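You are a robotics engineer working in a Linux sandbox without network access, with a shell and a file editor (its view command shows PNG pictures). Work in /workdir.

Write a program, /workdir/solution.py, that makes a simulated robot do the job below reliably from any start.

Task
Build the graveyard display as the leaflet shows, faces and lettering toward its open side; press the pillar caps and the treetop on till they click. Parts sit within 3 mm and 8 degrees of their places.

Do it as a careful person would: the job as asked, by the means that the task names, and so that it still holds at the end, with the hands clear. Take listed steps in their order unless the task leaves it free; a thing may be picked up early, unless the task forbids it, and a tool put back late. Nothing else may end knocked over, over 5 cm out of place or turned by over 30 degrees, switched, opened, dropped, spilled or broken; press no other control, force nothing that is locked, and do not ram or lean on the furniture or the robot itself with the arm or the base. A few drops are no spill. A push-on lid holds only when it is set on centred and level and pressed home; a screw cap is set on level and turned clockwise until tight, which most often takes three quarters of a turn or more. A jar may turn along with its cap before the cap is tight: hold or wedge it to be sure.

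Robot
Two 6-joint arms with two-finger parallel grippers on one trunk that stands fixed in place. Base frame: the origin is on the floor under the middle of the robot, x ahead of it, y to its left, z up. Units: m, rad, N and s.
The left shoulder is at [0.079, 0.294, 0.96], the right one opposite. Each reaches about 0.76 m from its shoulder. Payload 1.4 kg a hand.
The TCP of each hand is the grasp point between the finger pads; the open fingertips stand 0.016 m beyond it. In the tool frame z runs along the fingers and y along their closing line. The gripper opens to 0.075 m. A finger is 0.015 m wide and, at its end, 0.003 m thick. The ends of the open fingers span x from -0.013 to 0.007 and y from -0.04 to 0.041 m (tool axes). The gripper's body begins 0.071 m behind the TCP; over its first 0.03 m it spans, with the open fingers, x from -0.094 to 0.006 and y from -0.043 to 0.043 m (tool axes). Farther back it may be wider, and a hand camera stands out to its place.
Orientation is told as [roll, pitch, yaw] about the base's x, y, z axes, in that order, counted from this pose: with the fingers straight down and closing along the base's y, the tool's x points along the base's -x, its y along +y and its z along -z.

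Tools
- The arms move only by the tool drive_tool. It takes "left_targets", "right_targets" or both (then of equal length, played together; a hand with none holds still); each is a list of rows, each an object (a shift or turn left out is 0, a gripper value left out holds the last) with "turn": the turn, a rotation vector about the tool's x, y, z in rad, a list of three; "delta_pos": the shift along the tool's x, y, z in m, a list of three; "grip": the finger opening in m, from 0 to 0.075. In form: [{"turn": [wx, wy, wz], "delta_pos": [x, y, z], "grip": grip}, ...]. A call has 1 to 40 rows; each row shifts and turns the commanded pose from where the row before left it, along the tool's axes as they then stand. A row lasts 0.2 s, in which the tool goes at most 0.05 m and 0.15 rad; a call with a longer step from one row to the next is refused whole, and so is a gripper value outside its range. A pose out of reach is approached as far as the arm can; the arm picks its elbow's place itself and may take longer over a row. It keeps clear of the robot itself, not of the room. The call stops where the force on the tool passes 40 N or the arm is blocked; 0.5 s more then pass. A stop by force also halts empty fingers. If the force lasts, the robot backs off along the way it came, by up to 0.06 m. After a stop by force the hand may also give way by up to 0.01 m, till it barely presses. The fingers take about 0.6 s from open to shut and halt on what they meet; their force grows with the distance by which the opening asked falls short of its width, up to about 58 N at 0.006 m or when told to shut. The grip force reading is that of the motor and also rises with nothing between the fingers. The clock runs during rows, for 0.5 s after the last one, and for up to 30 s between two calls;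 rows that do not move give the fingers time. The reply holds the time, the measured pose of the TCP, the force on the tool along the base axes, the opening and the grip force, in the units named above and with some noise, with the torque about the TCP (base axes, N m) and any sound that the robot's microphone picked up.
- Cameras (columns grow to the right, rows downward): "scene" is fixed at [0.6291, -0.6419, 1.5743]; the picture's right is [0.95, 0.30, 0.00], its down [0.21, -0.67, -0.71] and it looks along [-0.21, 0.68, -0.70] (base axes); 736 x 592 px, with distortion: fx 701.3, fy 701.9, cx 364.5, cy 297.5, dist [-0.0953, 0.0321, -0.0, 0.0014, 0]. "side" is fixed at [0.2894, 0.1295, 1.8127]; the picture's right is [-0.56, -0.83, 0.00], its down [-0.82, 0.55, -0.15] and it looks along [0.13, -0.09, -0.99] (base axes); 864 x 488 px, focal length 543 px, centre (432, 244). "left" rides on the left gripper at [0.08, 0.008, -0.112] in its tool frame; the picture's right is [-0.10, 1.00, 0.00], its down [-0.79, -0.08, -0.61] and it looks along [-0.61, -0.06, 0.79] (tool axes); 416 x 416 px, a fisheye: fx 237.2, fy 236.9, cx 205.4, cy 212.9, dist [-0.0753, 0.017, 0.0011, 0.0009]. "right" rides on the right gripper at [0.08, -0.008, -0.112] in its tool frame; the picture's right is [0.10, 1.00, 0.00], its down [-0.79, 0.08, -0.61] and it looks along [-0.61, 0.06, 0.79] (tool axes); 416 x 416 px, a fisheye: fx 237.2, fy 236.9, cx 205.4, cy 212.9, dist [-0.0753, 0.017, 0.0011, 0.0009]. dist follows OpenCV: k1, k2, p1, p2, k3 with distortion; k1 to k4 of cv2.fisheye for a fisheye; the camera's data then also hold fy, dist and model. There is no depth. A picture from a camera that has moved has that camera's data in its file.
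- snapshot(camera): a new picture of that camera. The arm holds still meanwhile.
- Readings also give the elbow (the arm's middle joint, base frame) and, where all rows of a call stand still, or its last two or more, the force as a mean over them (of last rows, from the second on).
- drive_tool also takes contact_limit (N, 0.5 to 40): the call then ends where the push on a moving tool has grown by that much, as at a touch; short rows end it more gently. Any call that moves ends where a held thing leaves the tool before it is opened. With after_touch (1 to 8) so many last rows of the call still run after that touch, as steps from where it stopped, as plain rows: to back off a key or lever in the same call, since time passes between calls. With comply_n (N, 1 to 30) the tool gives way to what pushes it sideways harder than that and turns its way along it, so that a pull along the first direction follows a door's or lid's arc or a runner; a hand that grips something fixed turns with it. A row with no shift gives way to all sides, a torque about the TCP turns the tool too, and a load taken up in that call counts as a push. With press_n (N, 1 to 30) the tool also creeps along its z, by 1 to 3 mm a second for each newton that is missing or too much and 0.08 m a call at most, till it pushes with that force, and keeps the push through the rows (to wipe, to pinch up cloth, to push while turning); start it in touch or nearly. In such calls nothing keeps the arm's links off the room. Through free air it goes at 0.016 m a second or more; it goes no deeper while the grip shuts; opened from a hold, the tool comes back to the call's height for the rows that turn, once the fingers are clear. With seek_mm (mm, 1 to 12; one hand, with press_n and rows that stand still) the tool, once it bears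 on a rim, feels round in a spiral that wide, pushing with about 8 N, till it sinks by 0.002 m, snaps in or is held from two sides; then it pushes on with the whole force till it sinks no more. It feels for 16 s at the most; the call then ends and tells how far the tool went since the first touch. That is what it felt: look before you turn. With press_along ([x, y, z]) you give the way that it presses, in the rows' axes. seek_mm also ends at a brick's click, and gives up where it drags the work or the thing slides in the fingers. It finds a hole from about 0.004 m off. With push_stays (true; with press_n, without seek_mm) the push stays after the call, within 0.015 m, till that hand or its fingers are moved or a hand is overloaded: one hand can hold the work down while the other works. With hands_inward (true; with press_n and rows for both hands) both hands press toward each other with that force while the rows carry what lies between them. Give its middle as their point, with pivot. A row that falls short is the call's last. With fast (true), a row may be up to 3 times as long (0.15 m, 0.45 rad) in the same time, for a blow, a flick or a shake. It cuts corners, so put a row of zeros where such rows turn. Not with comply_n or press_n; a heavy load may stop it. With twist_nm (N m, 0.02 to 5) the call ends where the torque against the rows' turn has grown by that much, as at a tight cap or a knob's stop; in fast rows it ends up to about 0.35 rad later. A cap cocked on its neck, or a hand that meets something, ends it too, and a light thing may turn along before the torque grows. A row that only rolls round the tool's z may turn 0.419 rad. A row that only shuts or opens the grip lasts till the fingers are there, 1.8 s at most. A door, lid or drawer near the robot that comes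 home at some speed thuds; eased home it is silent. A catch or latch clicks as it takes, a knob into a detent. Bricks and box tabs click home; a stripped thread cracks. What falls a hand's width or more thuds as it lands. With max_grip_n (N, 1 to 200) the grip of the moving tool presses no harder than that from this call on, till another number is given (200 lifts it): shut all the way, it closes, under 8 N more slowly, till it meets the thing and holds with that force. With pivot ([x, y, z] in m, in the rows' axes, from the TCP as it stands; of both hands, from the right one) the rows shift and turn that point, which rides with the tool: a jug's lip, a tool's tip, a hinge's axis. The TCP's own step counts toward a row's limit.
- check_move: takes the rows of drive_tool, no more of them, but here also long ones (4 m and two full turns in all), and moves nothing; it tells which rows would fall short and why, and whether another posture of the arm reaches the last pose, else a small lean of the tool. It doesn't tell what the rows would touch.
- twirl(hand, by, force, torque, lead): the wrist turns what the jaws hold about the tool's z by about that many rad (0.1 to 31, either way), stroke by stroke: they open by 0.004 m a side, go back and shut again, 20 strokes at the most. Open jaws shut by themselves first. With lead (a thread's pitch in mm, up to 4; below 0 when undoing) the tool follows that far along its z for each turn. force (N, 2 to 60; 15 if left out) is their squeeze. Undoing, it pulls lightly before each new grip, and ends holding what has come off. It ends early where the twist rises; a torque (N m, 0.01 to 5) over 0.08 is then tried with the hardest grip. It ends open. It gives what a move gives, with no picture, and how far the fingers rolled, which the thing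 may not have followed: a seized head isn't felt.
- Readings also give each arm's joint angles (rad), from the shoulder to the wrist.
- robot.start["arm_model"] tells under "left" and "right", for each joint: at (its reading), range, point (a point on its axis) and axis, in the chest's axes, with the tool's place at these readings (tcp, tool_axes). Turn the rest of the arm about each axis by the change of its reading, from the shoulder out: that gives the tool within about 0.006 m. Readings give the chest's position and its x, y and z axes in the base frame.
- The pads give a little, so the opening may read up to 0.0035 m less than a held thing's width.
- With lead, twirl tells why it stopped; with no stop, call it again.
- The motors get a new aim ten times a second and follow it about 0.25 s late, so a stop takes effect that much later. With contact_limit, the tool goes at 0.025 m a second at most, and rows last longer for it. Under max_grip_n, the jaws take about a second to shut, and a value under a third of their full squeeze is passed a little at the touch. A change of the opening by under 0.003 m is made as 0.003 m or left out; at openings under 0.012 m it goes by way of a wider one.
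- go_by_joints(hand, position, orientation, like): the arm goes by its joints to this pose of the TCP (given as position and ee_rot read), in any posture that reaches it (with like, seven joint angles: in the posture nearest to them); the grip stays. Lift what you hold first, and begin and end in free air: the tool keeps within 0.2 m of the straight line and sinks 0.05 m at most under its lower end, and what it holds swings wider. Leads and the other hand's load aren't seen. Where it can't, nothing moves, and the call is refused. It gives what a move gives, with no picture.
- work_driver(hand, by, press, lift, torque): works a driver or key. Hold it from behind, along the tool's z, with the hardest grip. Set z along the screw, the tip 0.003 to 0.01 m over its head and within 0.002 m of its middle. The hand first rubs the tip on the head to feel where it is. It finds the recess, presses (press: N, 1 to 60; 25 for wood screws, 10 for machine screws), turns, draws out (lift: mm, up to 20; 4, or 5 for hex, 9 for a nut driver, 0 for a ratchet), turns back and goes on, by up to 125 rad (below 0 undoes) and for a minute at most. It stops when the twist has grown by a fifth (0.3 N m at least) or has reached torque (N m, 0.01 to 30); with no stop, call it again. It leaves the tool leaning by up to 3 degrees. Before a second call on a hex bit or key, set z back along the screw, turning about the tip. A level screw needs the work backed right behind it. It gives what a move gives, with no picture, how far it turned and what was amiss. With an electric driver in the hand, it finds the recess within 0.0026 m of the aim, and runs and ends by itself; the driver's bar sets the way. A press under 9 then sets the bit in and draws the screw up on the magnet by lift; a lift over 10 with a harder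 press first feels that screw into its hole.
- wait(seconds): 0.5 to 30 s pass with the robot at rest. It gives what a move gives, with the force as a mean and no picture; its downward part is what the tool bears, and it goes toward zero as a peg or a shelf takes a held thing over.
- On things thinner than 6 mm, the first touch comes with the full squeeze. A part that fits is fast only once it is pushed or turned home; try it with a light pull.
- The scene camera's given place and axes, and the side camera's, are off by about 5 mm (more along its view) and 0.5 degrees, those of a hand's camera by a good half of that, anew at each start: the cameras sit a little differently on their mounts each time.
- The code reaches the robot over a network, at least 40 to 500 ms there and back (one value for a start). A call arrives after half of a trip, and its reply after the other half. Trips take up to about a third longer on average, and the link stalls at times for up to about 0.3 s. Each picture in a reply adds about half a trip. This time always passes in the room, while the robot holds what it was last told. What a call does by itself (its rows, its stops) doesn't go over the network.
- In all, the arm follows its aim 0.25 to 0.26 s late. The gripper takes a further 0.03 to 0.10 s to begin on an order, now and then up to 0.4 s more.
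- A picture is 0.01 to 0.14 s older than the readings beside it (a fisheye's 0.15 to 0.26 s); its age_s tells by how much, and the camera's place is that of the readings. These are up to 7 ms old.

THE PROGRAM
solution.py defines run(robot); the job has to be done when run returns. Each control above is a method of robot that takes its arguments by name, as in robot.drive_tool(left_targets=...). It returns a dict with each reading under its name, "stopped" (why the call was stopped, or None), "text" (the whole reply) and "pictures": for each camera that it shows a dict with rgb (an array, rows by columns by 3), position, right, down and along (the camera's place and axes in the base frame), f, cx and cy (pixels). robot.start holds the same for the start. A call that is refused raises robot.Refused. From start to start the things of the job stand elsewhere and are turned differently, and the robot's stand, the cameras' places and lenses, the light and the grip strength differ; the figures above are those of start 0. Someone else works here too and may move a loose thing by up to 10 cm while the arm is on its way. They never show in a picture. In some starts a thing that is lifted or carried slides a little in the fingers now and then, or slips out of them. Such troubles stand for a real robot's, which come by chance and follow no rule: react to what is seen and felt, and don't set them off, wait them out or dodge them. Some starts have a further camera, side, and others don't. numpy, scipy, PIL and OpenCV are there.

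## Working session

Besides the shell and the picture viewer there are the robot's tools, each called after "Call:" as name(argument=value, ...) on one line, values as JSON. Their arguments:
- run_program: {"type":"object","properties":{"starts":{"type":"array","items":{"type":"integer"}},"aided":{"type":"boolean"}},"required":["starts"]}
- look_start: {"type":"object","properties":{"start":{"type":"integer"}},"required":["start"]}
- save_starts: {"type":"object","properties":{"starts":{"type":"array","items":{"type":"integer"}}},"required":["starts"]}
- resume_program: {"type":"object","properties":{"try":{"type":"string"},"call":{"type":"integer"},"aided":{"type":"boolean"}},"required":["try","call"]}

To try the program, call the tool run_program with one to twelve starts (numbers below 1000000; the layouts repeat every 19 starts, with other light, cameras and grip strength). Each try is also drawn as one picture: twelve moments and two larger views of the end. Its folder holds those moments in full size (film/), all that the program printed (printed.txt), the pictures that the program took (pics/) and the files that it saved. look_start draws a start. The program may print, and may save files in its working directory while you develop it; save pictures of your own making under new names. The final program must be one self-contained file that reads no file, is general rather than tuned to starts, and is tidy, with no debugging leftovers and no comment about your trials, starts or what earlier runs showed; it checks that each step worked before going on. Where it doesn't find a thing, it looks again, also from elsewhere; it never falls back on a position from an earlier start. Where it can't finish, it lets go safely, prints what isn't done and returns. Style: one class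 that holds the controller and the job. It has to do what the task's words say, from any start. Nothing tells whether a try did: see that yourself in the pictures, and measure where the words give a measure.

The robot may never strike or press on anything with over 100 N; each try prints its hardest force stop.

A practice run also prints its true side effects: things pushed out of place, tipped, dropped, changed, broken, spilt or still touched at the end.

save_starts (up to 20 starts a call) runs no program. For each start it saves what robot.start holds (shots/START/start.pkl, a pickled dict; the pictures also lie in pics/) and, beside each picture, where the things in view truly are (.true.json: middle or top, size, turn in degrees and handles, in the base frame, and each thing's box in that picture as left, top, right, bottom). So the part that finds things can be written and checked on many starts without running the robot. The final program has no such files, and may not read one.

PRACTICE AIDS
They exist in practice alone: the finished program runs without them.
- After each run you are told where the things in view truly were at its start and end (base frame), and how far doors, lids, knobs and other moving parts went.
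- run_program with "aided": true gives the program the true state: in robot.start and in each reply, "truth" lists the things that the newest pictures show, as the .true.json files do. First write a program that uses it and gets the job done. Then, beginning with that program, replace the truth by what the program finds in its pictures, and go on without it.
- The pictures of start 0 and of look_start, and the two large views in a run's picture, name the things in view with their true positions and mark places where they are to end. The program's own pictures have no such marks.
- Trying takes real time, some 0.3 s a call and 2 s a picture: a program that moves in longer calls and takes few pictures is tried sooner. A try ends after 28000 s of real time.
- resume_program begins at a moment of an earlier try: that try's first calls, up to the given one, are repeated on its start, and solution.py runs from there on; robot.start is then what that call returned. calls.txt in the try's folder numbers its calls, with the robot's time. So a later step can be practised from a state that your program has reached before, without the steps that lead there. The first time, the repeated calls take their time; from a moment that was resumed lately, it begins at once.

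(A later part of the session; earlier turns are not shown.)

```bash
cd /workdir; wc -l src/*.py; ls tools; cat tools/mk.sh; cat tmp/main.py
```

```text
   105 src/a_geometry.py
   121 src/b_shapes.py
   229 src/b_things.py
   283 src/c_vision.py
   173 src/c_vision2.py
   115 src/d_arms.py
   168 src/d_grasps.py
   394 src/e_core.py
   315 src/f_find.py
   271 src/g_plan.py
   356 src/h_handle.py
   233 src/i_job.py
  2763 total
base.py
brief.py
dev.py
dry.py
ed.py
lab.py
lab2.py
last.py
lines.sh
mk.sh
mont.py
off.py
pic.py
plot.py
refine.py
res.sh
tile.py
#!/bin/bash
cd /workdir; (echo "import os; os.environ['OPENBLAS_NUM_THREADS']='1'"; cat src/[a-y]_*.py tools/dev.py $1) > /workdir/solution.py; python -m pyflakes solution.py 2>/dev/null | grep -i undefined; python -c "import ast;ast.parse(open('/workdir/solution.py').read())"
def run(robot):
    import traceback
    s=begin(robot); s.pics=False
    try: s.build()
    except BaseException: print(traceback.format_exc(-3))
    s.say('END t',s.robot.t,'cpu %.0f'%time.process_time(),'real %.0f'%(time.time()-T0),'mem',resource.getrusage(0).ru_maxrss//1000)
    print('\n'*3000)
```

```bash
cd /workdir; cat src/h_handle.py
```

```text
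    # ------------------------------------------------------------ handling

    def travel(self, arm, tool, gap=None, rest=0):
        """Bring the tool to a pose by a clear route, setting the fingers on the way."""
        goal = solve_arm(arm.side, inverse(arm.root.place) @ tool)[0]
        for strictness in (0.75, 0.6, 0.45, 0.3):
            postures = self.route(arm, goal, arm.gap if gap is None else gap, strictness)
            if postures is not None:
                break
        else:
            raise RuntimeError("no clear route")
        path, before = [], arm.angles
        for posture in postures[1:]:
            q = posture - arm.flaws[6:12]
            q = posture - flaw_table(arm.side, q, np.sign(q - before)) @ arm.flaws
            rows = int(np.max(np.abs(q - before) / [0.05, 0.06, 0.07, 0.1, 0.1, 0.1])) + 2
            path += [before + (q - before) * (0.5 - 0.5 * np.cos(np.pi * k / rows)) for k in range(1, rows + 1)]
            before = q
        arm.parked = False
        self.follow(arm, path, rest, **({} if gap is None else {"grip": gap}))
        if norm(self.where(arm)[:3, 3] - tool[:3, 3]) > 0.025:
            raise RuntimeError("the arm did not get through")

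    def park(self, arm):
        if not arm.parked:
            self.travel(arm, pose((0.28, 0.45 * arm.side, 0.98), hand_turn(0, 15 * DEG)))
            arm.parked = True

    def retreat(self, arm):
        """Draw the hand up out of whatever stands on the table."""
        if not arm.held and self.where(arm)[2, 3] < TABLE + 0.08:
            self.glide(arm, self.where(arm) @ pose(-Z * 0.025), 3)
        rise = TABLE + 0.11 + 0.03 * bool(arm.held) - self.where(arm)[2, 3]
        tools = np.array([shifted(self.where(arm), Z * share * rise) for share in (1, 0.75, 0.5, 0.25)])
        fitting = np.isfinite(self.strain(arm, tools)[1])
        if rise > 0.005 and fitting.any():
            self.glide(arm, tools[fitting.argmax()], 5)

    def check_room(self, arm, tool, gap, without):
        """Make sure that the arm can take this pose as things are known to stand now."""
        postures, strain = self.strain(arm, tool[None])
        if not np.isfinite(strain[0]) or self.room_for(arm, postures, gap, self.obstacles(without))[0] < -1.5 * MM:
            raise RuntimeError("there is no room for the hand")

    def widest(self, thing, move):
        """The widest useful opening with which the fingers get to a thing."""
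        postures = self.strain(move.arm, self.where(thing) @ move.grasp @ np.array([pose(-Z * back) for back in (0, 0.015, 0.03)]))[0]
        obstacles = self.obstacles([thing])
        room = self.room_for(move.arm, postures, move.opening, obstacles).min()
        for extra in (10 * MM, 6 * MM, 3 * MM):
            if self.room_for(move.arm, postures, move.opening + extra, obstacles).min() > min(room - 0.2 * MM, (OPENING + extra) / 2):
                return min(move.opening + extra, WIDE)
        return move.opening

    def approach(self, arm, tool):
        """Bring the tool to a pose along its fingers, anew if it lands beside it. Tells whether it got there."""
        trim = np.zeros(3)
        for allowed in (2 * MM, 2.2 * MM, 3.5 * MM):
            self.glide(arm, shifted(tool, -trim), 7, 1, free=False)
            error = (self.where(arm) - tool)[:3, 3]
            self.note("landed", difference(self.where(arm), tool), arm)
            if norm(error) < allowed:
                return True
            self.glide(arm, tool @ pose(-Z * STAND_OFF), 4)
            if norm(error) > 7 * MM:
                break
            trim += 0.4 * error
        return False

    def reach(self, thing, move):
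        """Bring the fingers to a thing, after a last look at it."""
        arm, gap = move.arm, move.opening and self.widest(thing, move)
        self.park(self.other(arm))
        self.travel(arm, self.where(thing) @ move.grasp @ pose(-Z * STAND_OFF), gap, 3)
        view = self.snapshot(arm)
        if thing is self.plinth or thing.parent is self.plinth:
            self.need_plinth(view)
        if thing is not self.plinth:
            self.loosen(thing, (0.5, 0.5, 0, 0, 0, 1))
            self.find_again(view, thing, (6, 6, 2, 3, 3, 10))
        self.notice_gaps(view)
        tool = self.where(thing) @ move.grasp
        self.check_room(arm, tool, gap, [thing, None if gap else self.seated.get("trunk")])
        if not self.approach(arm, tool):
            self.shake(thing)
            raise RuntimeError(f"the fingers do not get to the {thing.kind.name}")

    def shake(self, thing):
        """Allow that the fingers have pushed a thing aside or askew."""
        self.loosen(thing, (3, 3, 0, 0, 0, 3) if thing is self.plinth else (3, 3, 0.5, 5, 5, 6))

    def pinch(self, thing, move):
        arm = move.arm
        self.reach(thing, move)
        self.set_grip(arm, 0, max_grip_n=5 if move.leaning else 200)
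        self.note("grip", arm, move)
        if not -4.5 * MM < arm.gap - move.width < (12 if move.leaning else 4) * MM:
            self.release(arm, move.opening)
            self.shake(thing)
            raise RuntimeError(f"the fingers did not get the {thing.kind.name}")

    def take(self, thing, move):
        """Pinch a thing as the move says and lift it. A slanting pinch stays light until the thing is out of its slot."""
        arm = move.arm
        self.pinch(thing, move)
        across = (self.where(thing) @ move.held)[:3, 1]
        lift = move.lift * (Z - 0.6 * move.leaning * across * (across @ self.where(arm)[:3, 2]))
        self.unseat(thing)
        self.attach(thing, arm)
        held = thing.place @ move.held
        middle = apply(held, move.spot)
        thing.place = shifted(turned_about(thing.place, middle, least_turn(held[:3, 1], Y)), -Y * middle[1])
        settled = thing.slot.start + np.array([1, 3, 5])
        self.covariance[settled] = self.covariance[:, settled] = 0
        arm.held, arm.pinch, thing.setbacks = thing, middle * [1, 0, 1], 0
        askew = 5 if move.leaning and thing.kind.name != "fence" else 0.7
        self.loosen(thing, (1.5, 0.25, 2.5, askew, 4, askew) if move.leaning else (0.3, 0.25, 0.3, 0.7, 1, 0.7), arm.pinch)
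        self.glide(arm, shifted(self.where(arm), lift), 8 if move.leaning else 5, 3)
        if move.leaning:
            self.note("leaned", arm.gap * 1e3, self.where(thing)[2, 3] * 1e3)
            self.send(arm, [arm.command] * 3, grip=0, max_grip_n=200)
        self.track_held(self.snapshot(arm))

    def release(self, arm, gap):
        """Let go and draw the hand back along its fingers."""
        if arm.held:
            self.attach(arm.held, None)
            arm.held = None
        if gap:
            self.set_grip(arm, gap)
        self.glide(arm, self.where(arm) @ pose(-Z * STAND_OFF), 4, 3)

    def track_held(self, view):
        """Find how the held thing lies in the fingers now."""
        arm, thing = view.arm, view.arm.held
        self.loosen(thing, (0.15, 0.03, 0.15, 0.1, 0.3, 0.1), arm.pinch)
        if arm.gap < 1.2 * MM:
            self.drop(arm)
        for slack in ((1, 0.1, 3, 0.5, 4, 0.5), (4, 0.5, 5, 3, 20, 3)):
            if self.track(view, thing, slack, arm.pinch):
                return
        raise RuntimeError(f"the {thing.kind.name} is not held as it should be")

    def put_down(self, thing, move):
        """Set the held thing on the table."""
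        arm = move.arm
        goal = move.tool @ inverse(move.held)
        self.travel(arm, shifted(goal, Z * 0.03) @ inverse(thing.place), rest=3)
        view = self.snapshot(arm)
        self.loosen(thing, (0.15, 0.03, 0.15, 0.1, 0.3, 0.1), arm.pinch)
        self.track(view, thing, (1, 0.1, 3, 0.5, 4, 0.5), arm.pinch)
        self.glide(arm, shifted(goal, -Z * 0.5 * MM) @ inverse(thing.place), 6, 1, free=False)
        self.release(arm, move.width + OPENING)
        if lean_of(thing.place) < (thing.kind.rights + 8) * DEG:
            middle = apply(thing.place, thing.shape.middle)
            upright = turn(least_turn(thing.place[:3, 2], Z)) @ thing.place[:3, :3]
            self.reset(thing, None, resting(thing.shape, upright, *middle[:2]), (2, 2, 0.1, 0.1, 0.1, 3))
        else:
            self.loosen(thing, (1.5, 1.5, 1, 3, 3, 4))
        self.find_again(self.snapshot(arm), thing, (6, 6, 1, 5, 5, 10))

    def seat_pose(self, seat):
        """Where a seat truly is, given how the parts that carry it stand."""
        place = self.where(getattr(self, seat.base)) @ seat.place
        tops = [apply(self.where(self.seated[name]), (0, 0, 0.06)) for name in seat.on if name in self.seated]
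        if tops and len(tops) == len(seat.on):
            place[:2, 3] = np.mean(tops, 0)[:2]
        if len(tops) == 2:
            place[:3, :3] = rot_z(np.arctan2(*(tops[1] - tops[0])[1::-1]))
        return place

    def need_plinth(self, view):
        """Track the plinth in a view that must show it. If it has been moved, all plans are void."""
        before = self.where(self.plinth)
        if not self.watch_plinth(view) and self.plinth.lost or norm(self.where(self.plinth)[:3, 3] - before[:3, 3]) > 0.012:
            raise RuntimeError("the plinth is not where it was")

    def sight_seat(self, arm, seat):
        view = self.snapshot(arm)
        self.track_held(view)
        if seat.base == "plinth":
            self.need_plinth(view)
        else:
            self.track(view, getattr(self, seat.base), np.zeros(6))
        for name in seat.on:
            self.loosen(self.seated[name], (0.1, 0.1, 0, 0.15, 0.15, 0.3))
            if not self.track(view, self.seated[name], (0.3, 0.3, 0.3, 1, 1, 2)):
                self.doubtful |= self.in_plain_sight(view, self.seated[name])

    def likely_gap(self, thing, seat, misses):
        """The shift from the seat that is most likely to fit, given the tool poses that did not."""
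        base = getattr(self, seat.base)
        slope = both(self.where(base)[:3, :3]) @ self.relate(base, thing)[1]
        spread = (slope @ self.covariance @ slope.T)[:2, :2]
        grid = np.stack(np.meshgrid(*[np.arange(-24, 25) * 0.25 * MM] * 2), -1)
        belief = 0
        for share, wider in ((0.7, spread + np.eye(2) * (0.35 * MM) ** 2), (0.3, 6 * spread + np.eye(2) * (0.8 * MM) ** 2)):
            belief += share / np.sqrt(np.linalg.det(wider)) * np.exp(-0.5 * np.sum(grid @ np.linalg.inv(wider) * grid, -1))
        middle = self.seat_pose(seat)[:2, 3]
        for miss in misses:
            tried = (self.where(base) @ miss @ thing.place)[:2, 3] - middle
            belief *= 1 - 0.6 * np.exp(-0.5 * np.sum((grid - tried) ** 2, -1) / (0.55 * MM) ** 2)
        return np.r_[grid.reshape(-1, 2)[blurred(belief, 2.5).argmax()], 0]

    def insert(self, thing, seat, move):
        """Lower the held thing into its seat. Where it meets the rim, lift it and try again."""
        arm, base = move.arm, getattr(self, seat.base)
        spin = pose(rotation=self.seat_pose(seat)[:3, :3].T @ (move.tool @ inverse(move.held))[:3, :3])

        def tool(height, aside=np.zeros(3)):
            return shifted(self.seat_pose(seat) @ spin, aside + Z * height) @ inverse(thing.place)

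        def offset():
            return self.where(thing)[:3, 3] - self.seat_pose(seat)[:3, 3]

        def lower(height, rows, rest=1):
            self.glide(arm, shifted(aim, Z * (height - offset()[2] + (self.where(arm) - aim)[2, 3])), rows, rest, free=False)

        def sink():
            """Go down by stages for as long as the thing follows, then see that it has not just slid in the fingers."""
            while True:
                before = offset()[2]
                lower(max(before - 13 * MM, -4 * MM), 4, 2)
                if not 2 * MM < offset()[2] < before - 5 * MM:
                    break
            self.track_held(self.snapshot(arm))
            self.note("down", offset(), aside, seat, arm)
            return ((offset()[2] < max(5 * MM, 0.35 * rim) or seat.clicks) and norm(offset()[:2]) < 5 * MM
                    and lean_of(self.where(thing)) < 12 * DEG)

        rim = seat.depth
        self.travel(arm, tool(rim + HOVER), rest=3)
        self.sight_seat(arm, seat)
        self.check_room(arm, tool(0), move.width, [thing])
        trim, gain, misses = np.zeros(3), 0.8, []
        for attempt in range(18):
            looking = attempt % 6 == 0
            height = rim + (7 if looking else 0.5) * MM
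            aside = self.likely_gap(thing, seat, misses)
            aim = tool(height, aside - trim)
            self.land(arm, aim, self.seat_pose(seat)[:3, 3] + Z * height, Z * 12 * MM, 3 if looking else 1)
            error = (offset() - aside - Z * height) * [1, 1, looking]
            self.note("hover", offset(), aside, seat, arm)
            trim, gain = trim + gain * error, max(0.3, gain / (1 + gain))
            if looking:
                self.sight_seat(arm, seat)
            elif norm(error) < 1.8 * MM:
                misses.append(self.relate(base, arm)[0])
                lower(max(rim - 7 * MM, -2 * MM), 4)
                misses.append(self.relate(base, arm)[0])
                self.note("try", offset(), aside, seat, arm)
                if seat.kind.name == "cap":
                    thing.fast = offset()[2] < rim - 1.5 * MM and self.click(arm, thing.place[:3, 3], self.where(thing)[:3, 3])
                    if thing.fast:
                        return
                elif offset()[2] < rim - 3 * MM:
                    if sink():
                        return
                    lower(rim + 3 * MM, 3)
                    self.check_room(arm, tool(0), move.width, [thing])
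                elif len(misses) <= 2:
                    touching = self.relate(base, thing)[0]
                    touching[2, 3] += rim - 0.7 * MM - offset()[2]
                    self.fuse([sighting(base, thing, touching, np.diag([0, 0, (0.7 * MM) ** -2, 0, 0, 0]))])
        self.glide(arm, tool(rim + HOVER), 3)
        thing.setbacks, self.doubtful = thing.setbacks + 1, self.doubtful or bool(seat.on)
        raise RuntimeError(f"the {thing.kind.name} does not go in")

    def click(self, arm, tip, over, hardest=34):
        """Press down ever harder with a point of the tool, keeping it over a point. Tells whether something clicked."""
        start = shifted(self.where(arm), (over - apply(self.where(arm), tip)) * [1, 1, 0])
        point, trim, heard = apply(start, tip), np.zeros(3), self.clicks
        for force in range(6, hardest + 1, 4):
            drift = apply(self.where(arm), tip) - point
            trim -= 0.6 * drift * [1, 1, 0]
            reply = self.press(arm, self.readings_for(arm, shifted(start, trim + drift * Z)), -Z * force, point)
            self.note("press", force, (apply(self.where(arm), tip) - point) / MM, arm.force, reply["stopped"], self.clicks - heard)
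            if self.clicks > heard or reply["stopped"]:
                break
        self.press(arm, arm.angles, np.zeros(3), point)
        return self.clicks > heard

    def place(self, thing, seat, move):
        """Put the held thing into a seat, let go and see how it stands."""
        arm, base = move.arm, getattr(self, seat.base)
        self.insert(thing, seat, move)
        self.release(arm, move.width + OPENING)
        loose = seat.clicks and not thing.fast
        place = inverse(self.where(base)) @ pose(self.seat_pose(seat)[:3, 3] + Z * 3 * MM * loose, rot_z(yaw_of(thing.place)))
        self.reset(thing, base, place, (0.7, 0.7, 2, 2, 2, 3) if loose else (0.3, 0.3, 0.3, 1, 1, 2))
        view = self.snapshot(arm)
        self.watch_plinth(view)
        expected, known = thing.place, self.covariance.copy()
        if not (self.track(view, thing, (3, 3, 5, 6, 6, 6)) and self.sits(thing, seat)):
            thing.place, self.covariance, self.doubtful = expected, known, True
        self.note("placed", thing, seat, not self.doubtful)
        if seat.base == "plinth":
            self.seated[seat.name] = thing

    def sits(self, thing, seat):
        """Whether a part is in its seat; one that is yet to be pressed on may still stand higher."""
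        place, goal = self.where(thing), self.seat_pose(seat)
        step = (place[:3, 3] - goal[:3, 3]) / MM
        spin = wrap(yaw_of(place) - yaw_of(goal), 2 * np.pi / thing.kind.turns)
        if seat.clicks:
            return thing.fast or norm(step[:2]) < 3 and step[2] < 7
        return (thing.faced and norm(step[:2]) < 2.8 and -4 < step[2] < 2.5 and lean_of(place) < 7 * DEG
                and (thing.kind.turns == ROUND or abs(spin) < (5 if thing.kind.name in ("doll", "ghost") else 10) * DEG))

    def carry(self, things, goals=None, seat=None):
        """Make the next move toward bringing one of the things to a goal pose, or out of the way."""
        self.busy = things[0]
        move = self.plan(things, goals, seat)
        if not move and self.busy.failures and self.busy.parent not in self.arms:
            move = self.make_room(things, goals, seat)
        if not move:
            raise RuntimeError(f"no way to move the {self.busy.kind.name}")
        thing = self.busy = move.thing
        self.note("plan", thing, seat.name if seat else "aside " + thing.kind.name, move)
        if not move.arm.held:
            self.take(thing, move)
            slip = difference(inverse(thing.place), move.held)
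            if norm(slip[:3]) > 6 * MM or norm(slip[3:]) > 8 * DEG:
                return
        if move.seat:
            self.place(thing, move.seat, move)
        else:
            self.put_down(thing, move)

    def press_treetop(self, seat):
        """Press the treetop on with the shut fingers in its fork, holding the trunk upright."""
        tree = self.busy = self.seated[seat.name]
        options, obstacles = [], self.obstacles([tree, self.seated["trunk"]])
        for arm in self.arms:
            tools = self.where(tree) @ FORK_PRESSES
            postures, strain = self.strain(arm, np.array([tools, tools @ pose(-Z * STAND_OFF)]))
            costs = strain.max(0) + np.where(self.room_for(arm, postures[0], 0, obstacles) > 2 * MM, 0, np.inf)
            costs += 0.4 * (np.arange(len(tools)) > 1) + self.chance.exponential(0.3 * tree.failures, len(tools))
            options += [Record(arm=arm, grasp=grasp, opening=0, cost=cost) for grasp, cost in zip(FORK_PRESSES, costs)]
        move = min(options, key=lambda move: move.cost)
        if not np.isfinite(move.cost):
            raise RuntimeError("the treetop is out of reach")
        self.note("fork", move.arm.name, move.cost)
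        self.reach(tree, move)
        home = pose((self.where(self.plinth) @ seat.place)[:3, 3], rot_z(yaw_of(self.where(tree))))
        tree.fast |= self.click(move.arm, FINGERTIPS, apply(home, FORK), 10 if tree.fast else 34)
        self.release(move.arm, 0)
        self.reset(tree, self.plinth, inverse(self.where(self.plinth)) @ home, (1.5, 1.5, 0.5 if tree.fast else 2.5, 2, 2, 3))
        view = self.snapshot(move.arm)
        self.watch_plinth(view)
        if not self.track(view, tree, (6, 6, 2, 6, 6, 8)) and not tree.fast:
            self.lose(tree)
        self.note("placed", tree, seat, tree.fast)
        if not self.done(seat):
            raise RuntimeError("the treetop is not on yet")
```

```bash
cd /workdir; cat src/e_core.py
```

```text
# ---------------------------------------------------------------- the controller and the job

class Builder:
    """Builds the graveyard display. One filter estimates the arms' flaws and the places of all things."""

    def __init__(self, robot):
        self.robot = robot
        self.covariance = np.zeros((0, 0))
        self.frames = []
        self.seated = {}
        self.reserved = []
        self.mirages = []
        self.clicks = self.drags = 0
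        self.busy = None
        self.surveyed = self.doubtful = False
        self.audited = set()
        self.chance = np.random.default_rng(0)
        self.arms = [self.add_arm("left", 1), self.add_arm("right", -1)]
        self.things = [self.add_thing(KINDS[name]) for name in ("rack", "stand", "leaflet", "plinth")]
        self.rack, self.stand, self.leaflet, self.plinth = self.things
        self.parts = [self.add_thing(seat.kind) for seat in SEATS]
        self.things += self.parts
        self.read(robot.start)

    # ------------------------------------------------------------ estimation

    def add_state(self, covariance):
        first = len(self.covariance)
        self.covariance = block_diag(self.covariance, covariance)
        return slice(first, len(self.covariance))

    def add_frame(self, parent, place, spreads):
        frame = Record(slot=self.add_state(np.diag(np.square(spreads))), parent=parent, place=place)
        self.frames.append(frame)
        return frame

    def add_arm(self, name, side):
        start = self.robot.start
        angles = np.array(start[name + "_joint angles"])[JOINT_READINGS]
        arm = Record(slot=self.add_state(np.diag(FLAW_SPREADS ** 2)), name=name, side=side, flaws=FLAW_MEANS.copy(),
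                     angles=angles, way=np.zeros(6), bias=np.zeros(3), held=None, pinch=None, parked=False,
                     lags=LAG_MEANS.copy(), doubt=np.diag(np.r_[np.zeros(6), LAG_SPREADS] ** 2), surprise=0,
                     lens=make_lens(start["pictures"][name]), table=None)
        self.rebase(arm, angles, 3)
        arm.root = self.add_frame(None, nudged(arm_root(side), np.array([0, 0, 0, 0, -0.011, 0])),
                                  [1 * MM, 1 * MM, 3 * MM, 0.007, 0.007, 0.001])
        arm.camera = self.add_frame(arm, CAMERA_MOUNTS[side], [3.5 * MM, 3.5 * MM, 4.5 * MM, 0.005, 0.005, 0.005])
        return arm

    def add_thing(self, kind):
        thing = self.add_frame(None, np.eye(4), np.zeros(6))
        thing.kind, thing.shape, thing.lost, thing.faced, thing.fast = kind, kind.shape, True, False, False
        thing.failures, thing.setbacks, thing.searches, thing.signs = 0, 0, 0, np.zeros(len(FACE_SPINS))
        return thing

    def locate(self, frame):
        """The pose of a frame (of an arm: its tool) in the room, and how it depends on the filter's state."""
        if frame is None:
            return np.eye(4), np.zeros((6, len(self.covariance)))
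        if hasattr(frame, "angles"):
            table = flaw_table(frame.side, frame.angles, frame.way)
            joints = arm_frames(frame.side, frame.angles + table @ frame.flaws)
            parent, local, own = frame.root, joints[6], arm_jacobian(frame.side, joints) @ table
        else:
            parent, local, own = frame.parent, frame.place, np.eye(6)
        base, jacobian = self.locate(parent)
        place = base @ local
        jacobian = lever(place[:3, 3] - base[:3, 3]) @ jacobian
        jacobian[:, frame.slot] = both(base[:3, :3]) @ own
        return place, jacobian

    def where(self, frame):
        return self.locate(frame)[0]

    def relate(self, origin, frame):
        """Like locate, but as seen from another frame."""
        base, base_jacobian = self.locate(origin)
        place, jacobian = self.locate(frame)
        return (inverse(base) @ place,
                both(base[:3, :3].T) @ (jacobian - lever(place[:3, 3] - base[:3, 3]) @ base_jacobian))

    def attach(self, thing, parent):
        thing.place, jacobian = self.relate(parent, thing)
        thing.parent = parent
        self.covariance[thing.slot] = jacobian @ self.covariance
        self.covariance[:, thing.slot] = self.covariance @ jacobian.T

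    def loosen(self, thing, spreads, about=None):
        """Allow that a thing has moved by so much (mm and degrees), turning about a point in its parent's frame."""
        back = lever(np.zeros(3) if about is None else thing.place[:3, 3] - about)
        spreads = np.multiply(spreads, UNITS) * (RACK_PLAY if thing.parent is self.rack else 1)
        self.covariance[thing.slot, thing.slot] += back @ np.diag(spreads ** 2) @ back.T

    def reset(self, thing, parent, place, spreads, about=None):
        thing.parent, thing.place, thing.lost = parent, place, False
        self.covariance[thing.slot] = self.covariance[:, thing.slot] = 0
        self.loosen(thing, spreads, about)

    def fuse(self, sightings):
        """Take in sightings: each gives evidence on the pose of a frame as seen from its origin."""
        information = block_diag(*[s.information for s in sightings])
        total = np.zeros(len(self.covariance))
        for _ in range(3):
            relations = [self.relate(s.origin, s.frame) for s in sightings]
            jacobian = np.vstack([r[1] for r in relations])
            pull = np.concatenate([s.pull + s.information @ difference(s.place, r[0])
                                   for s, r in zip(sightings, relations)])
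            shared = self.covariance @ jacobian.T
            gain = shared @ np.linalg.inv(np.eye(len(pull)) + information @ jacobian @ shared)
            step = gain @ (pull + information @ jacobian @ total) - total
            total += step
            for arm in self.arms:
                arm.flaws += step[arm.slot]
            for frame in self.frames:
                frame.place = nudged(frame.place, step[frame.slot])
            if np.abs(step).max() < 0.003:
                break
        self.covariance -= gain @ information @ shared.T
        self.covariance = (self.covariance + self.covariance.T) / 2

    # ------------------------------------------------------------ readings and motion

    def read(self, reply):
        self.clicks += "snap" in reply.get("text", "")
        for arm in self.arms:
            name = arm.name + "_"
            angles = np.array(reply[name + "joint angles"])[JOINT_READINGS]
            arm.position = np.array(reply[name + "position"]) - arm_root(arm.side)[:3, 3]
            frames = arm_frames(arm.side, angles)
            slope = arm_jacobian(arm.side, frames)[:3]
            angles = angles + slope.T @ np.linalg.solve(slope @ slope.T + 0.01 * np.eye(3),
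                                                        arm.position - arm.bias - frames[6, :3, 3])
            change = angles - arm.angles
            if np.abs(change).max() > 0.003 or norm(slope @ change) > 0.4 * MM:
                arm.way = np.clip(arm.way + change / JOINT_PLAY * (np.abs(change) > 0.001), -1, 1)
                arm.angles = angles
                self.wander(arm, np.exp(-norm(change) / 0.6))
            arm.gap = reply[name + "finger_gap"]
            arm.squeeze = reply[name + "grip_force"]
            arm.force = np.array(reply.get(name + "mean force") or reply[name + "ft_force"])

    def wander(self, arm, kept):
        own = slice(arm.slot.start, arm.slot.start + 6)
        arm.flaws[:6] *= kept
        self.covariance[own] *= kept
        self.covariance[:, own] *= kept
        self.covariance[own, own] += np.diag((1 - kept * kept) * FLAW_SPREADS[:6] ** 2)

    def readings_for(self, arm, tool):
        """The joint readings at which the tool truly has this pose, coming from where it is."""
        q = solve_arm(arm.side, inverse(arm.root.place) @ tool)[0]
        way = np.clip(arm.way + (q - self.posture(arm)) / 0.002, -1, 1)
        return q - flaw_table(arm.side, q - arm.flaws[6:12], way) @ arm.flaws

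    @staticmethod
    def rebase(arm, command, doubt):
        """Take it that the robot holds this command, give or take so many times its usual noise."""
        arm.command, arm.aim = command, arm_frames(arm.side, command)[6]
        back = lever(-arm.aim[:3, 3])
        arm.doubt[:6] = arm.doubt[:, :6] = 0
        arm.doubt[:6, :6] = doubt ** 2 * back @ AIM_NOISE @ back.T

    def send(self, arm, commands, grip=None, **options):
        """Drive through commanded joint angles, one row each. Rows count to four decimals only."""
        rows, aim = [], arm.aim
        for q in commands:
            step = inverse(aim) @ arm_frames(arm.side, q)[6]
            shift, spin = step[:3, 3].round(4), turn_vector(step[:3, :3]).round(4)
            rows.append({"delta_pos": shift.tolist(), "turn": spin.tolist()})
            aim = aim @ pose(shift, turn(spin))
        if grip is not None:
            rows[0]["grip"] = float(grip)
        reply = self.robot.drive_tool(**{arm.name + "_targets": rows}, **options)
        arm.command, arm.aim = commands[-1], aim
        self.read(reply)
        self.note("reply", reply)
        reply["cut short"] = bool(reply["stopped"]) or "out of reach" in reply["text"]
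        if reply["cut short"]:
            self.rebase(arm, arm.angles + arm.way * JOINT_LAG * (not reply["stopped"]), 12)
        if arm.held and "left the tool" in reply["text"]:
            self.drop(arm)
        return reply

    def drop(self, arm):
        thing, arm.held = arm.held, None
        self.attach(thing, None)
        self.lose(thing)
        raise RuntimeError(f"the {thing.kind.name} has slipped out of the fingers")

    def follow(self, arm, path, rest=0, free=True, **options):
        """Move along joint readings, one row each, leading each joint by its friction."""
        commands, way, reached = [], np.zeros(6), [arm.angles]
        for i, q in enumerate(path):
            ahead = path[min(i + 2, len(path) - 1)] - reached[-1]
            way = np.where(np.abs(ahead) > 0.0015, np.sign(ahead), way)
            reached.append(np.where(way * (q - reached[-1]) > 0, q, reached[-1]))
            commands.append(q + lag_table(arm.side, q, way) @ arm.lags)
        commands = self.paced(arm, commands) + commands[-1:] * rest
        for first in range(0, len(commands), 40):
            if self.send(arm, commands[first:first + 40], **options)["cut short"]:
                return
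        if free and len(path) + rest > 3:
            self.learn_lags(arm, way, way * (reached[-1] - reached[-8:][0]) > 0.004)

    def learn_lags(self, arm, way, sliding):
        """From where a free move ends, correct the joints' lags and the pose that the robot is taken to aim at."""
        frames = arm_frames(arm.side, arm.angles)
        slope, table = arm_jacobian(arm.side, frames), lag_table(arm.side, arm.angles, way)
        effect = np.hstack([-lever(frames[6, :3, 3]), slope @ table])
        error = difference(arm.aim, frames[6]) - slope @ table @ arm.lags
        noise = slope @ np.diag((np.where(sliding, 0.15, 0.7) * JOINT_LAG + 0.001) ** 2) @ slope.T + AIM_NOISE
        surprise = error @ np.linalg.solve(effect @ arm.doubt @ effect.T + noise, error)
        if min(surprise, arm.surprise) > 40:
            self.rebase(arm, arm.command, 12)
        spread = effect @ arm.doubt @ effect.T + noise
        gain = arm.doubt @ effect.T @ np.linalg.inv(spread) * min(1.0, 12 / (error @ np.linalg.solve(spread, error)))
        step = gain @ error
        self.note("lag", error, surprise, arm)
        arm.aim, arm.lags = pose(step[:3], turn(step[3:6])) @ arm.aim, arm.lags + step[6:]
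        arm.command, arm.surprise = solve_arm(arm.side, arm.aim)[0], surprise
        arm.doubt -= gain @ effect @ arm.doubt
        arm.doubt[:6, :6] += 0.002 * AIM_NOISE

    @staticmethod
    def paced(arm, commands):
        """The commands, with others put in where a step is too long for a row."""
        out = [arm.command]
        for q in commands:
            start = out[-1]
            for count in range(1, 99):
                between = np.linspace(start, q, count + 1)
                poses = [arm_frames(arm.side, b)[6] for b in between]
                steps = np.array([difference(a, b) for a, b in zip(poses, poses[1:])])
                if np.linalg.norm(steps[:, :3], axis=1).max() < 0.045 and np.linalg.norm(steps[:, 3:], axis=1).max() < 0.14:
                    break
            out += list(between[1:])
        return out[1:]

    def glide(self, arm, tool, rows=4, rest=0, **options):
        """Move the tool to a pose in a straight line, easing in."""
        start = self.where(arm)
        step = difference(tool, start)
        shares = np.sin(np.linspace(0, np.pi / 2, rows + 1)[1:])
        self.follow(arm, [self.readings_for(arm, nudged(start, k * step)) for k in shares], rest, **options)

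    def land(self, arm, tool, point, lift, rest=1):
        """Come down on a pose from a little off it, turning about a point on the way.

        Every joint then moves enough for its friction to act alike each time."""
        goal = solve_arm(arm.side, inverse(arm.root.place) @ tool)[0]
        axes = joint_axes(arm.side, arm.root.place @ arm_frames(arm.side, goal))[3:]
        starts = np.array([shifted(turned_about(tool, point, 1.8 * DEG * np.dot(signs, axes)), lift)
                           for signs in product((-1, 1), repeat=3)])
        postures, strain = self.strain(arm, starts)
        moving = np.minimum(np.abs(postures - goal) / JOINT_LAG, 3).min(1)
        if self.where(arm)[2, 3] < tool[2, 3]:
            self.glide(arm, shifted(self.where(arm), 0.7 * lift), 2, free=False)
        self.glide(arm, starts[np.argmax(moving - 0.2 * np.minimum(strain, 50))], 3, free=False)
        self.glide(arm, tool, 8, rest, free=False)

    def press(self, arm, angles, force, point):
        """Command what makes the joints' springs push with this force at a point of the tool."""
        frames = arm.root.place @ arm_frames(arm.side, self.posture(arm))
        torques = (lever(point - frames[6, :3, 3]) @ arm_jacobian(arm.side, frames))[:3].T @ force
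        goal = angles + torques / JOINT_STIFFNESS
        return self.send(arm, self.paced(arm, np.linspace(arm.command, goal, 4)[1:]) + [goal] * 2)

    def set_grip(self, arm, gap, **options):
        return self.send(arm, [arm.command], grip=gap, **options)

    # ------------------------------------------------------------ seeing

    def snapshot(self, arm):
        picture = self.robot.snapshot(camera=arm.name)["pictures"][arm.name]
        tool = inverse(arm_root(arm.side)) @ given_pose(picture) @ inverse(CAMERA_MOUNTS[arm.side])
        arm.angles, arm.bias = solve_arm(arm.side, tool)[0], arm.position - tool[:3, 3]
        view = self.blank_view(arm, self.where(arm.camera), arm.gap + 1.2 * MM * bool(arm.held))
        view.image = picture["rgb"].astype(np.float32)
        if arm.table is None:
            arm.table = table_tone(view.image, view.usable)
        view.table, view.traits = arm.table, traits_of(view.image, arm.table)
        view.bare = likeness(view.traits, 0).astype(np.float32)
        return view

    @staticmethod
    def blank_view(arm, camera, gap):
        lens, tool = arm.lens, inverse(arm.camera.place)
        palm = draw(lens, [Record(shape=PALM, place=tool)], (0, 0, lens.width, lens.height), False)[1][0]
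        return Record(arm=arm, lens=lens, pose=camera, hand=Record(shape=hand_shape(arm.side, gap), place=tool, prior=None),
                      usable=lens.usable & (cv2.dilate((palm > 0).astype(np.uint8), np.ones((15, 15))) == 0))

    def scene(self, view, without=()):
        """The hand and all known bodies, in the camera's frame."""
        bodies = [(thing.shape, self.where(thing)) for thing in self.things if not thing.lost and thing not in without]
        bodies += [(BEAM, np.eye(4))] + ([(OPEN_TABLE, np.eye(4))] if self.rack.lost else [(BENCH, self.where(self.rack))])
        return [view.hand] + [Record(shape=shape, place=inverse(view.pose) @ place) for shape, place in bodies]

    def study_hand(self, view):
        """Find how the camera sits on the hand from the fingers in its picture."""
        arm, place = view.arm, view.hand.place
        hand = Record(shape=view.hand.shape, place=place, prior=(place, np.diag(np.array([0.004] * 3 + [0.005] * 3) ** -2)),
                      roughness=lambda _: np.diag(np.array([0.5 * MM] * 3 + [0.003] * 3) ** 2))
        match(view, [hand], (40, 150, 390, 370), [5, 5, 4, 3, 2, 2, 1, 1, 0, 0, 0])
        self.fuse([sighting(arm.camera, arm, **vars(hand.evidence))])
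        view.hand.place = inverse(arm.camera.place)

    def fit(self, view, thing):
        """Fit one thing's model to a view, starting from what the filter expects."""
        arm, lens = view.arm, view.lens
        expected, jacobian = self.relate(arm.camera, thing)
        spread = jacobian @ self.covariance @ jacobian.T + np.diag(np.array([0.3 * MM] * 3 + [0.003] * 3) ** 2)
        values, vectors = np.linalg.eigh(spread)
        steps, place = (vectors * np.sqrt(values)).T, expected
        doubt = max(np.abs(to_pixels(lens, apply(nudged(place, step), thing.shape.frame))
                           - to_pixels(lens, apply(place, thing.shape.frame))).mean() for step in steps)
        if doubt > 3.5:
            steps = steps @ (both(view.pose[:3, :3]) @ lever(place[:3, :3] @ thing.shape.middle)).T
            place = inverse(view.pose) @ climb([view], thing.kind.dots, (view.pose @ place)[None], steps, self.chance, 90)[0]
            doubt = 2 + 0.05 * doubt
        box = pixel_box(lens, apply(place, thing.shape.frame), 8 + 4 * doubt)
        if box is None:
            return None
        own, scenery = list(thing.shape.solids), []
        for other in self.things:
            if other.parent is thing and not other.lost:
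                own += moved(other.shape.solids, other.place)
            elif other is not thing and not other.lost:
                seen = inverse(view.pose) @ self.where(other)
                if pixel_box(lens, apply(seen, other.shape.frame), 0, box):
                    scenery += moved(other.shape.solids, seen)
        body = Record(shape=model(own), place=place, prior=(expected, np.linalg.inv(2 * spread)),
                      roughness=lambda place: model_spread(thing, place))
        bodies = [body, view.hand] + ([Record(shape=model(scenery), place=np.eye(4), prior=None)] if scenery else [])
        copy = match(view, bodies, box, [level for level in (6, 4, 4, 3, 2, 2, 1.5) if level < 2.5 * doubt] + [1, 0.5, 0, 0])
        mine = (copy.spread.get(1, 0) > 0.3) & view.usable[box[1]:box[3], box[0]:box[2]]
        if mine.sum() < 30:
            return None
        found = sighting(arm.camera, thing, **vars(body.evidence))
        gain, covered, _ = support([view], thing.kind.dots, (view.pose @ body.place)[None])[:, 0]
        step = difference(body.place, expected)
        found.copy, found.backing = copy, 1.0 if thing is arm.held else gain / (covered + 1)
        found.misfit = float(np.mean(np.log1p(copy.misfit[mine] / 6)))
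        found.surprise = float(np.sqrt(step @ np.linalg.solve(spread, step)))
        return found

    def track(self, view, thing, slack, about=None):
        """Update a thing's pose from a view, allowing for a move by the slack if need be. Tells whether it is there."""
        view.pose = self.where(view.arm.camera)
        expect(view, self.scene(view, self.parts + [thing]))
        found = self.fit(view, thing)
        if found and (found.misfit > 0.8 or found.surprise > 4.5 or found.backing < -0.1):
            self.loosen(thing, slack, about)
            found = self.fit(view, thing)
        self.note("track", view, thing, found)
        if found and found.misfit < 0.9 and found.backing > -0.1:
            self.fuse([found])
            view.pose = self.where(view.arm.camera)
            return True
        return False

    def in_sight(self, view, thing):
        """How many pixels of a thing the view should show, as last expected."""
        return 0 if thing.lost else support([view], thing.kind.dots, self.where(thing)[None])[1, 0]

    def in_plain_sight(self, view, thing):
        """Whether the view should show a fair part of a thing, not hidden by other parts."""
        expect(view, self.scene(view, [thing]))
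        shown = self.in_sight(view, thing)
        expect(view, self.scene(view, self.parts))
        return shown > max(150, 0.6 * self.in_sight(view, thing))

    def notice_gaps(self, view):
        """Count loose parts as lost, and the display as in doubt, if the view shows the bare ground in their places."""
        expect(view, self.scene(view, self.parts))
        for thing in self.parts:
            if not thing.lost and not thing.fast and thing.parent not in self.arms:
                gain, covered, _ = support([view], thing.kind.dots, self.where(thing)[None])[:, 0]
                if gain < -0.62 * covered - 15 and self.in_plain_sight(view, thing):
                    self.note("gap", thing, gain, covered)
                    if thing in self.seated.values():
                        self.doubtful = True
                    else:
                        self.lose(thing)

    def lose(self, thing):
        thing.lost, thing.faced, thing.fast, thing.searches, thing.signs = True, False, False, 0, np.zeros(len(FACE_SPINS))
        self.unseat(thing)

    def unseat(self, thing):
        self.seated = {name: other for name, other in self.seated.items() if other is not thing}

    def note(self, *what):
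        pass
```

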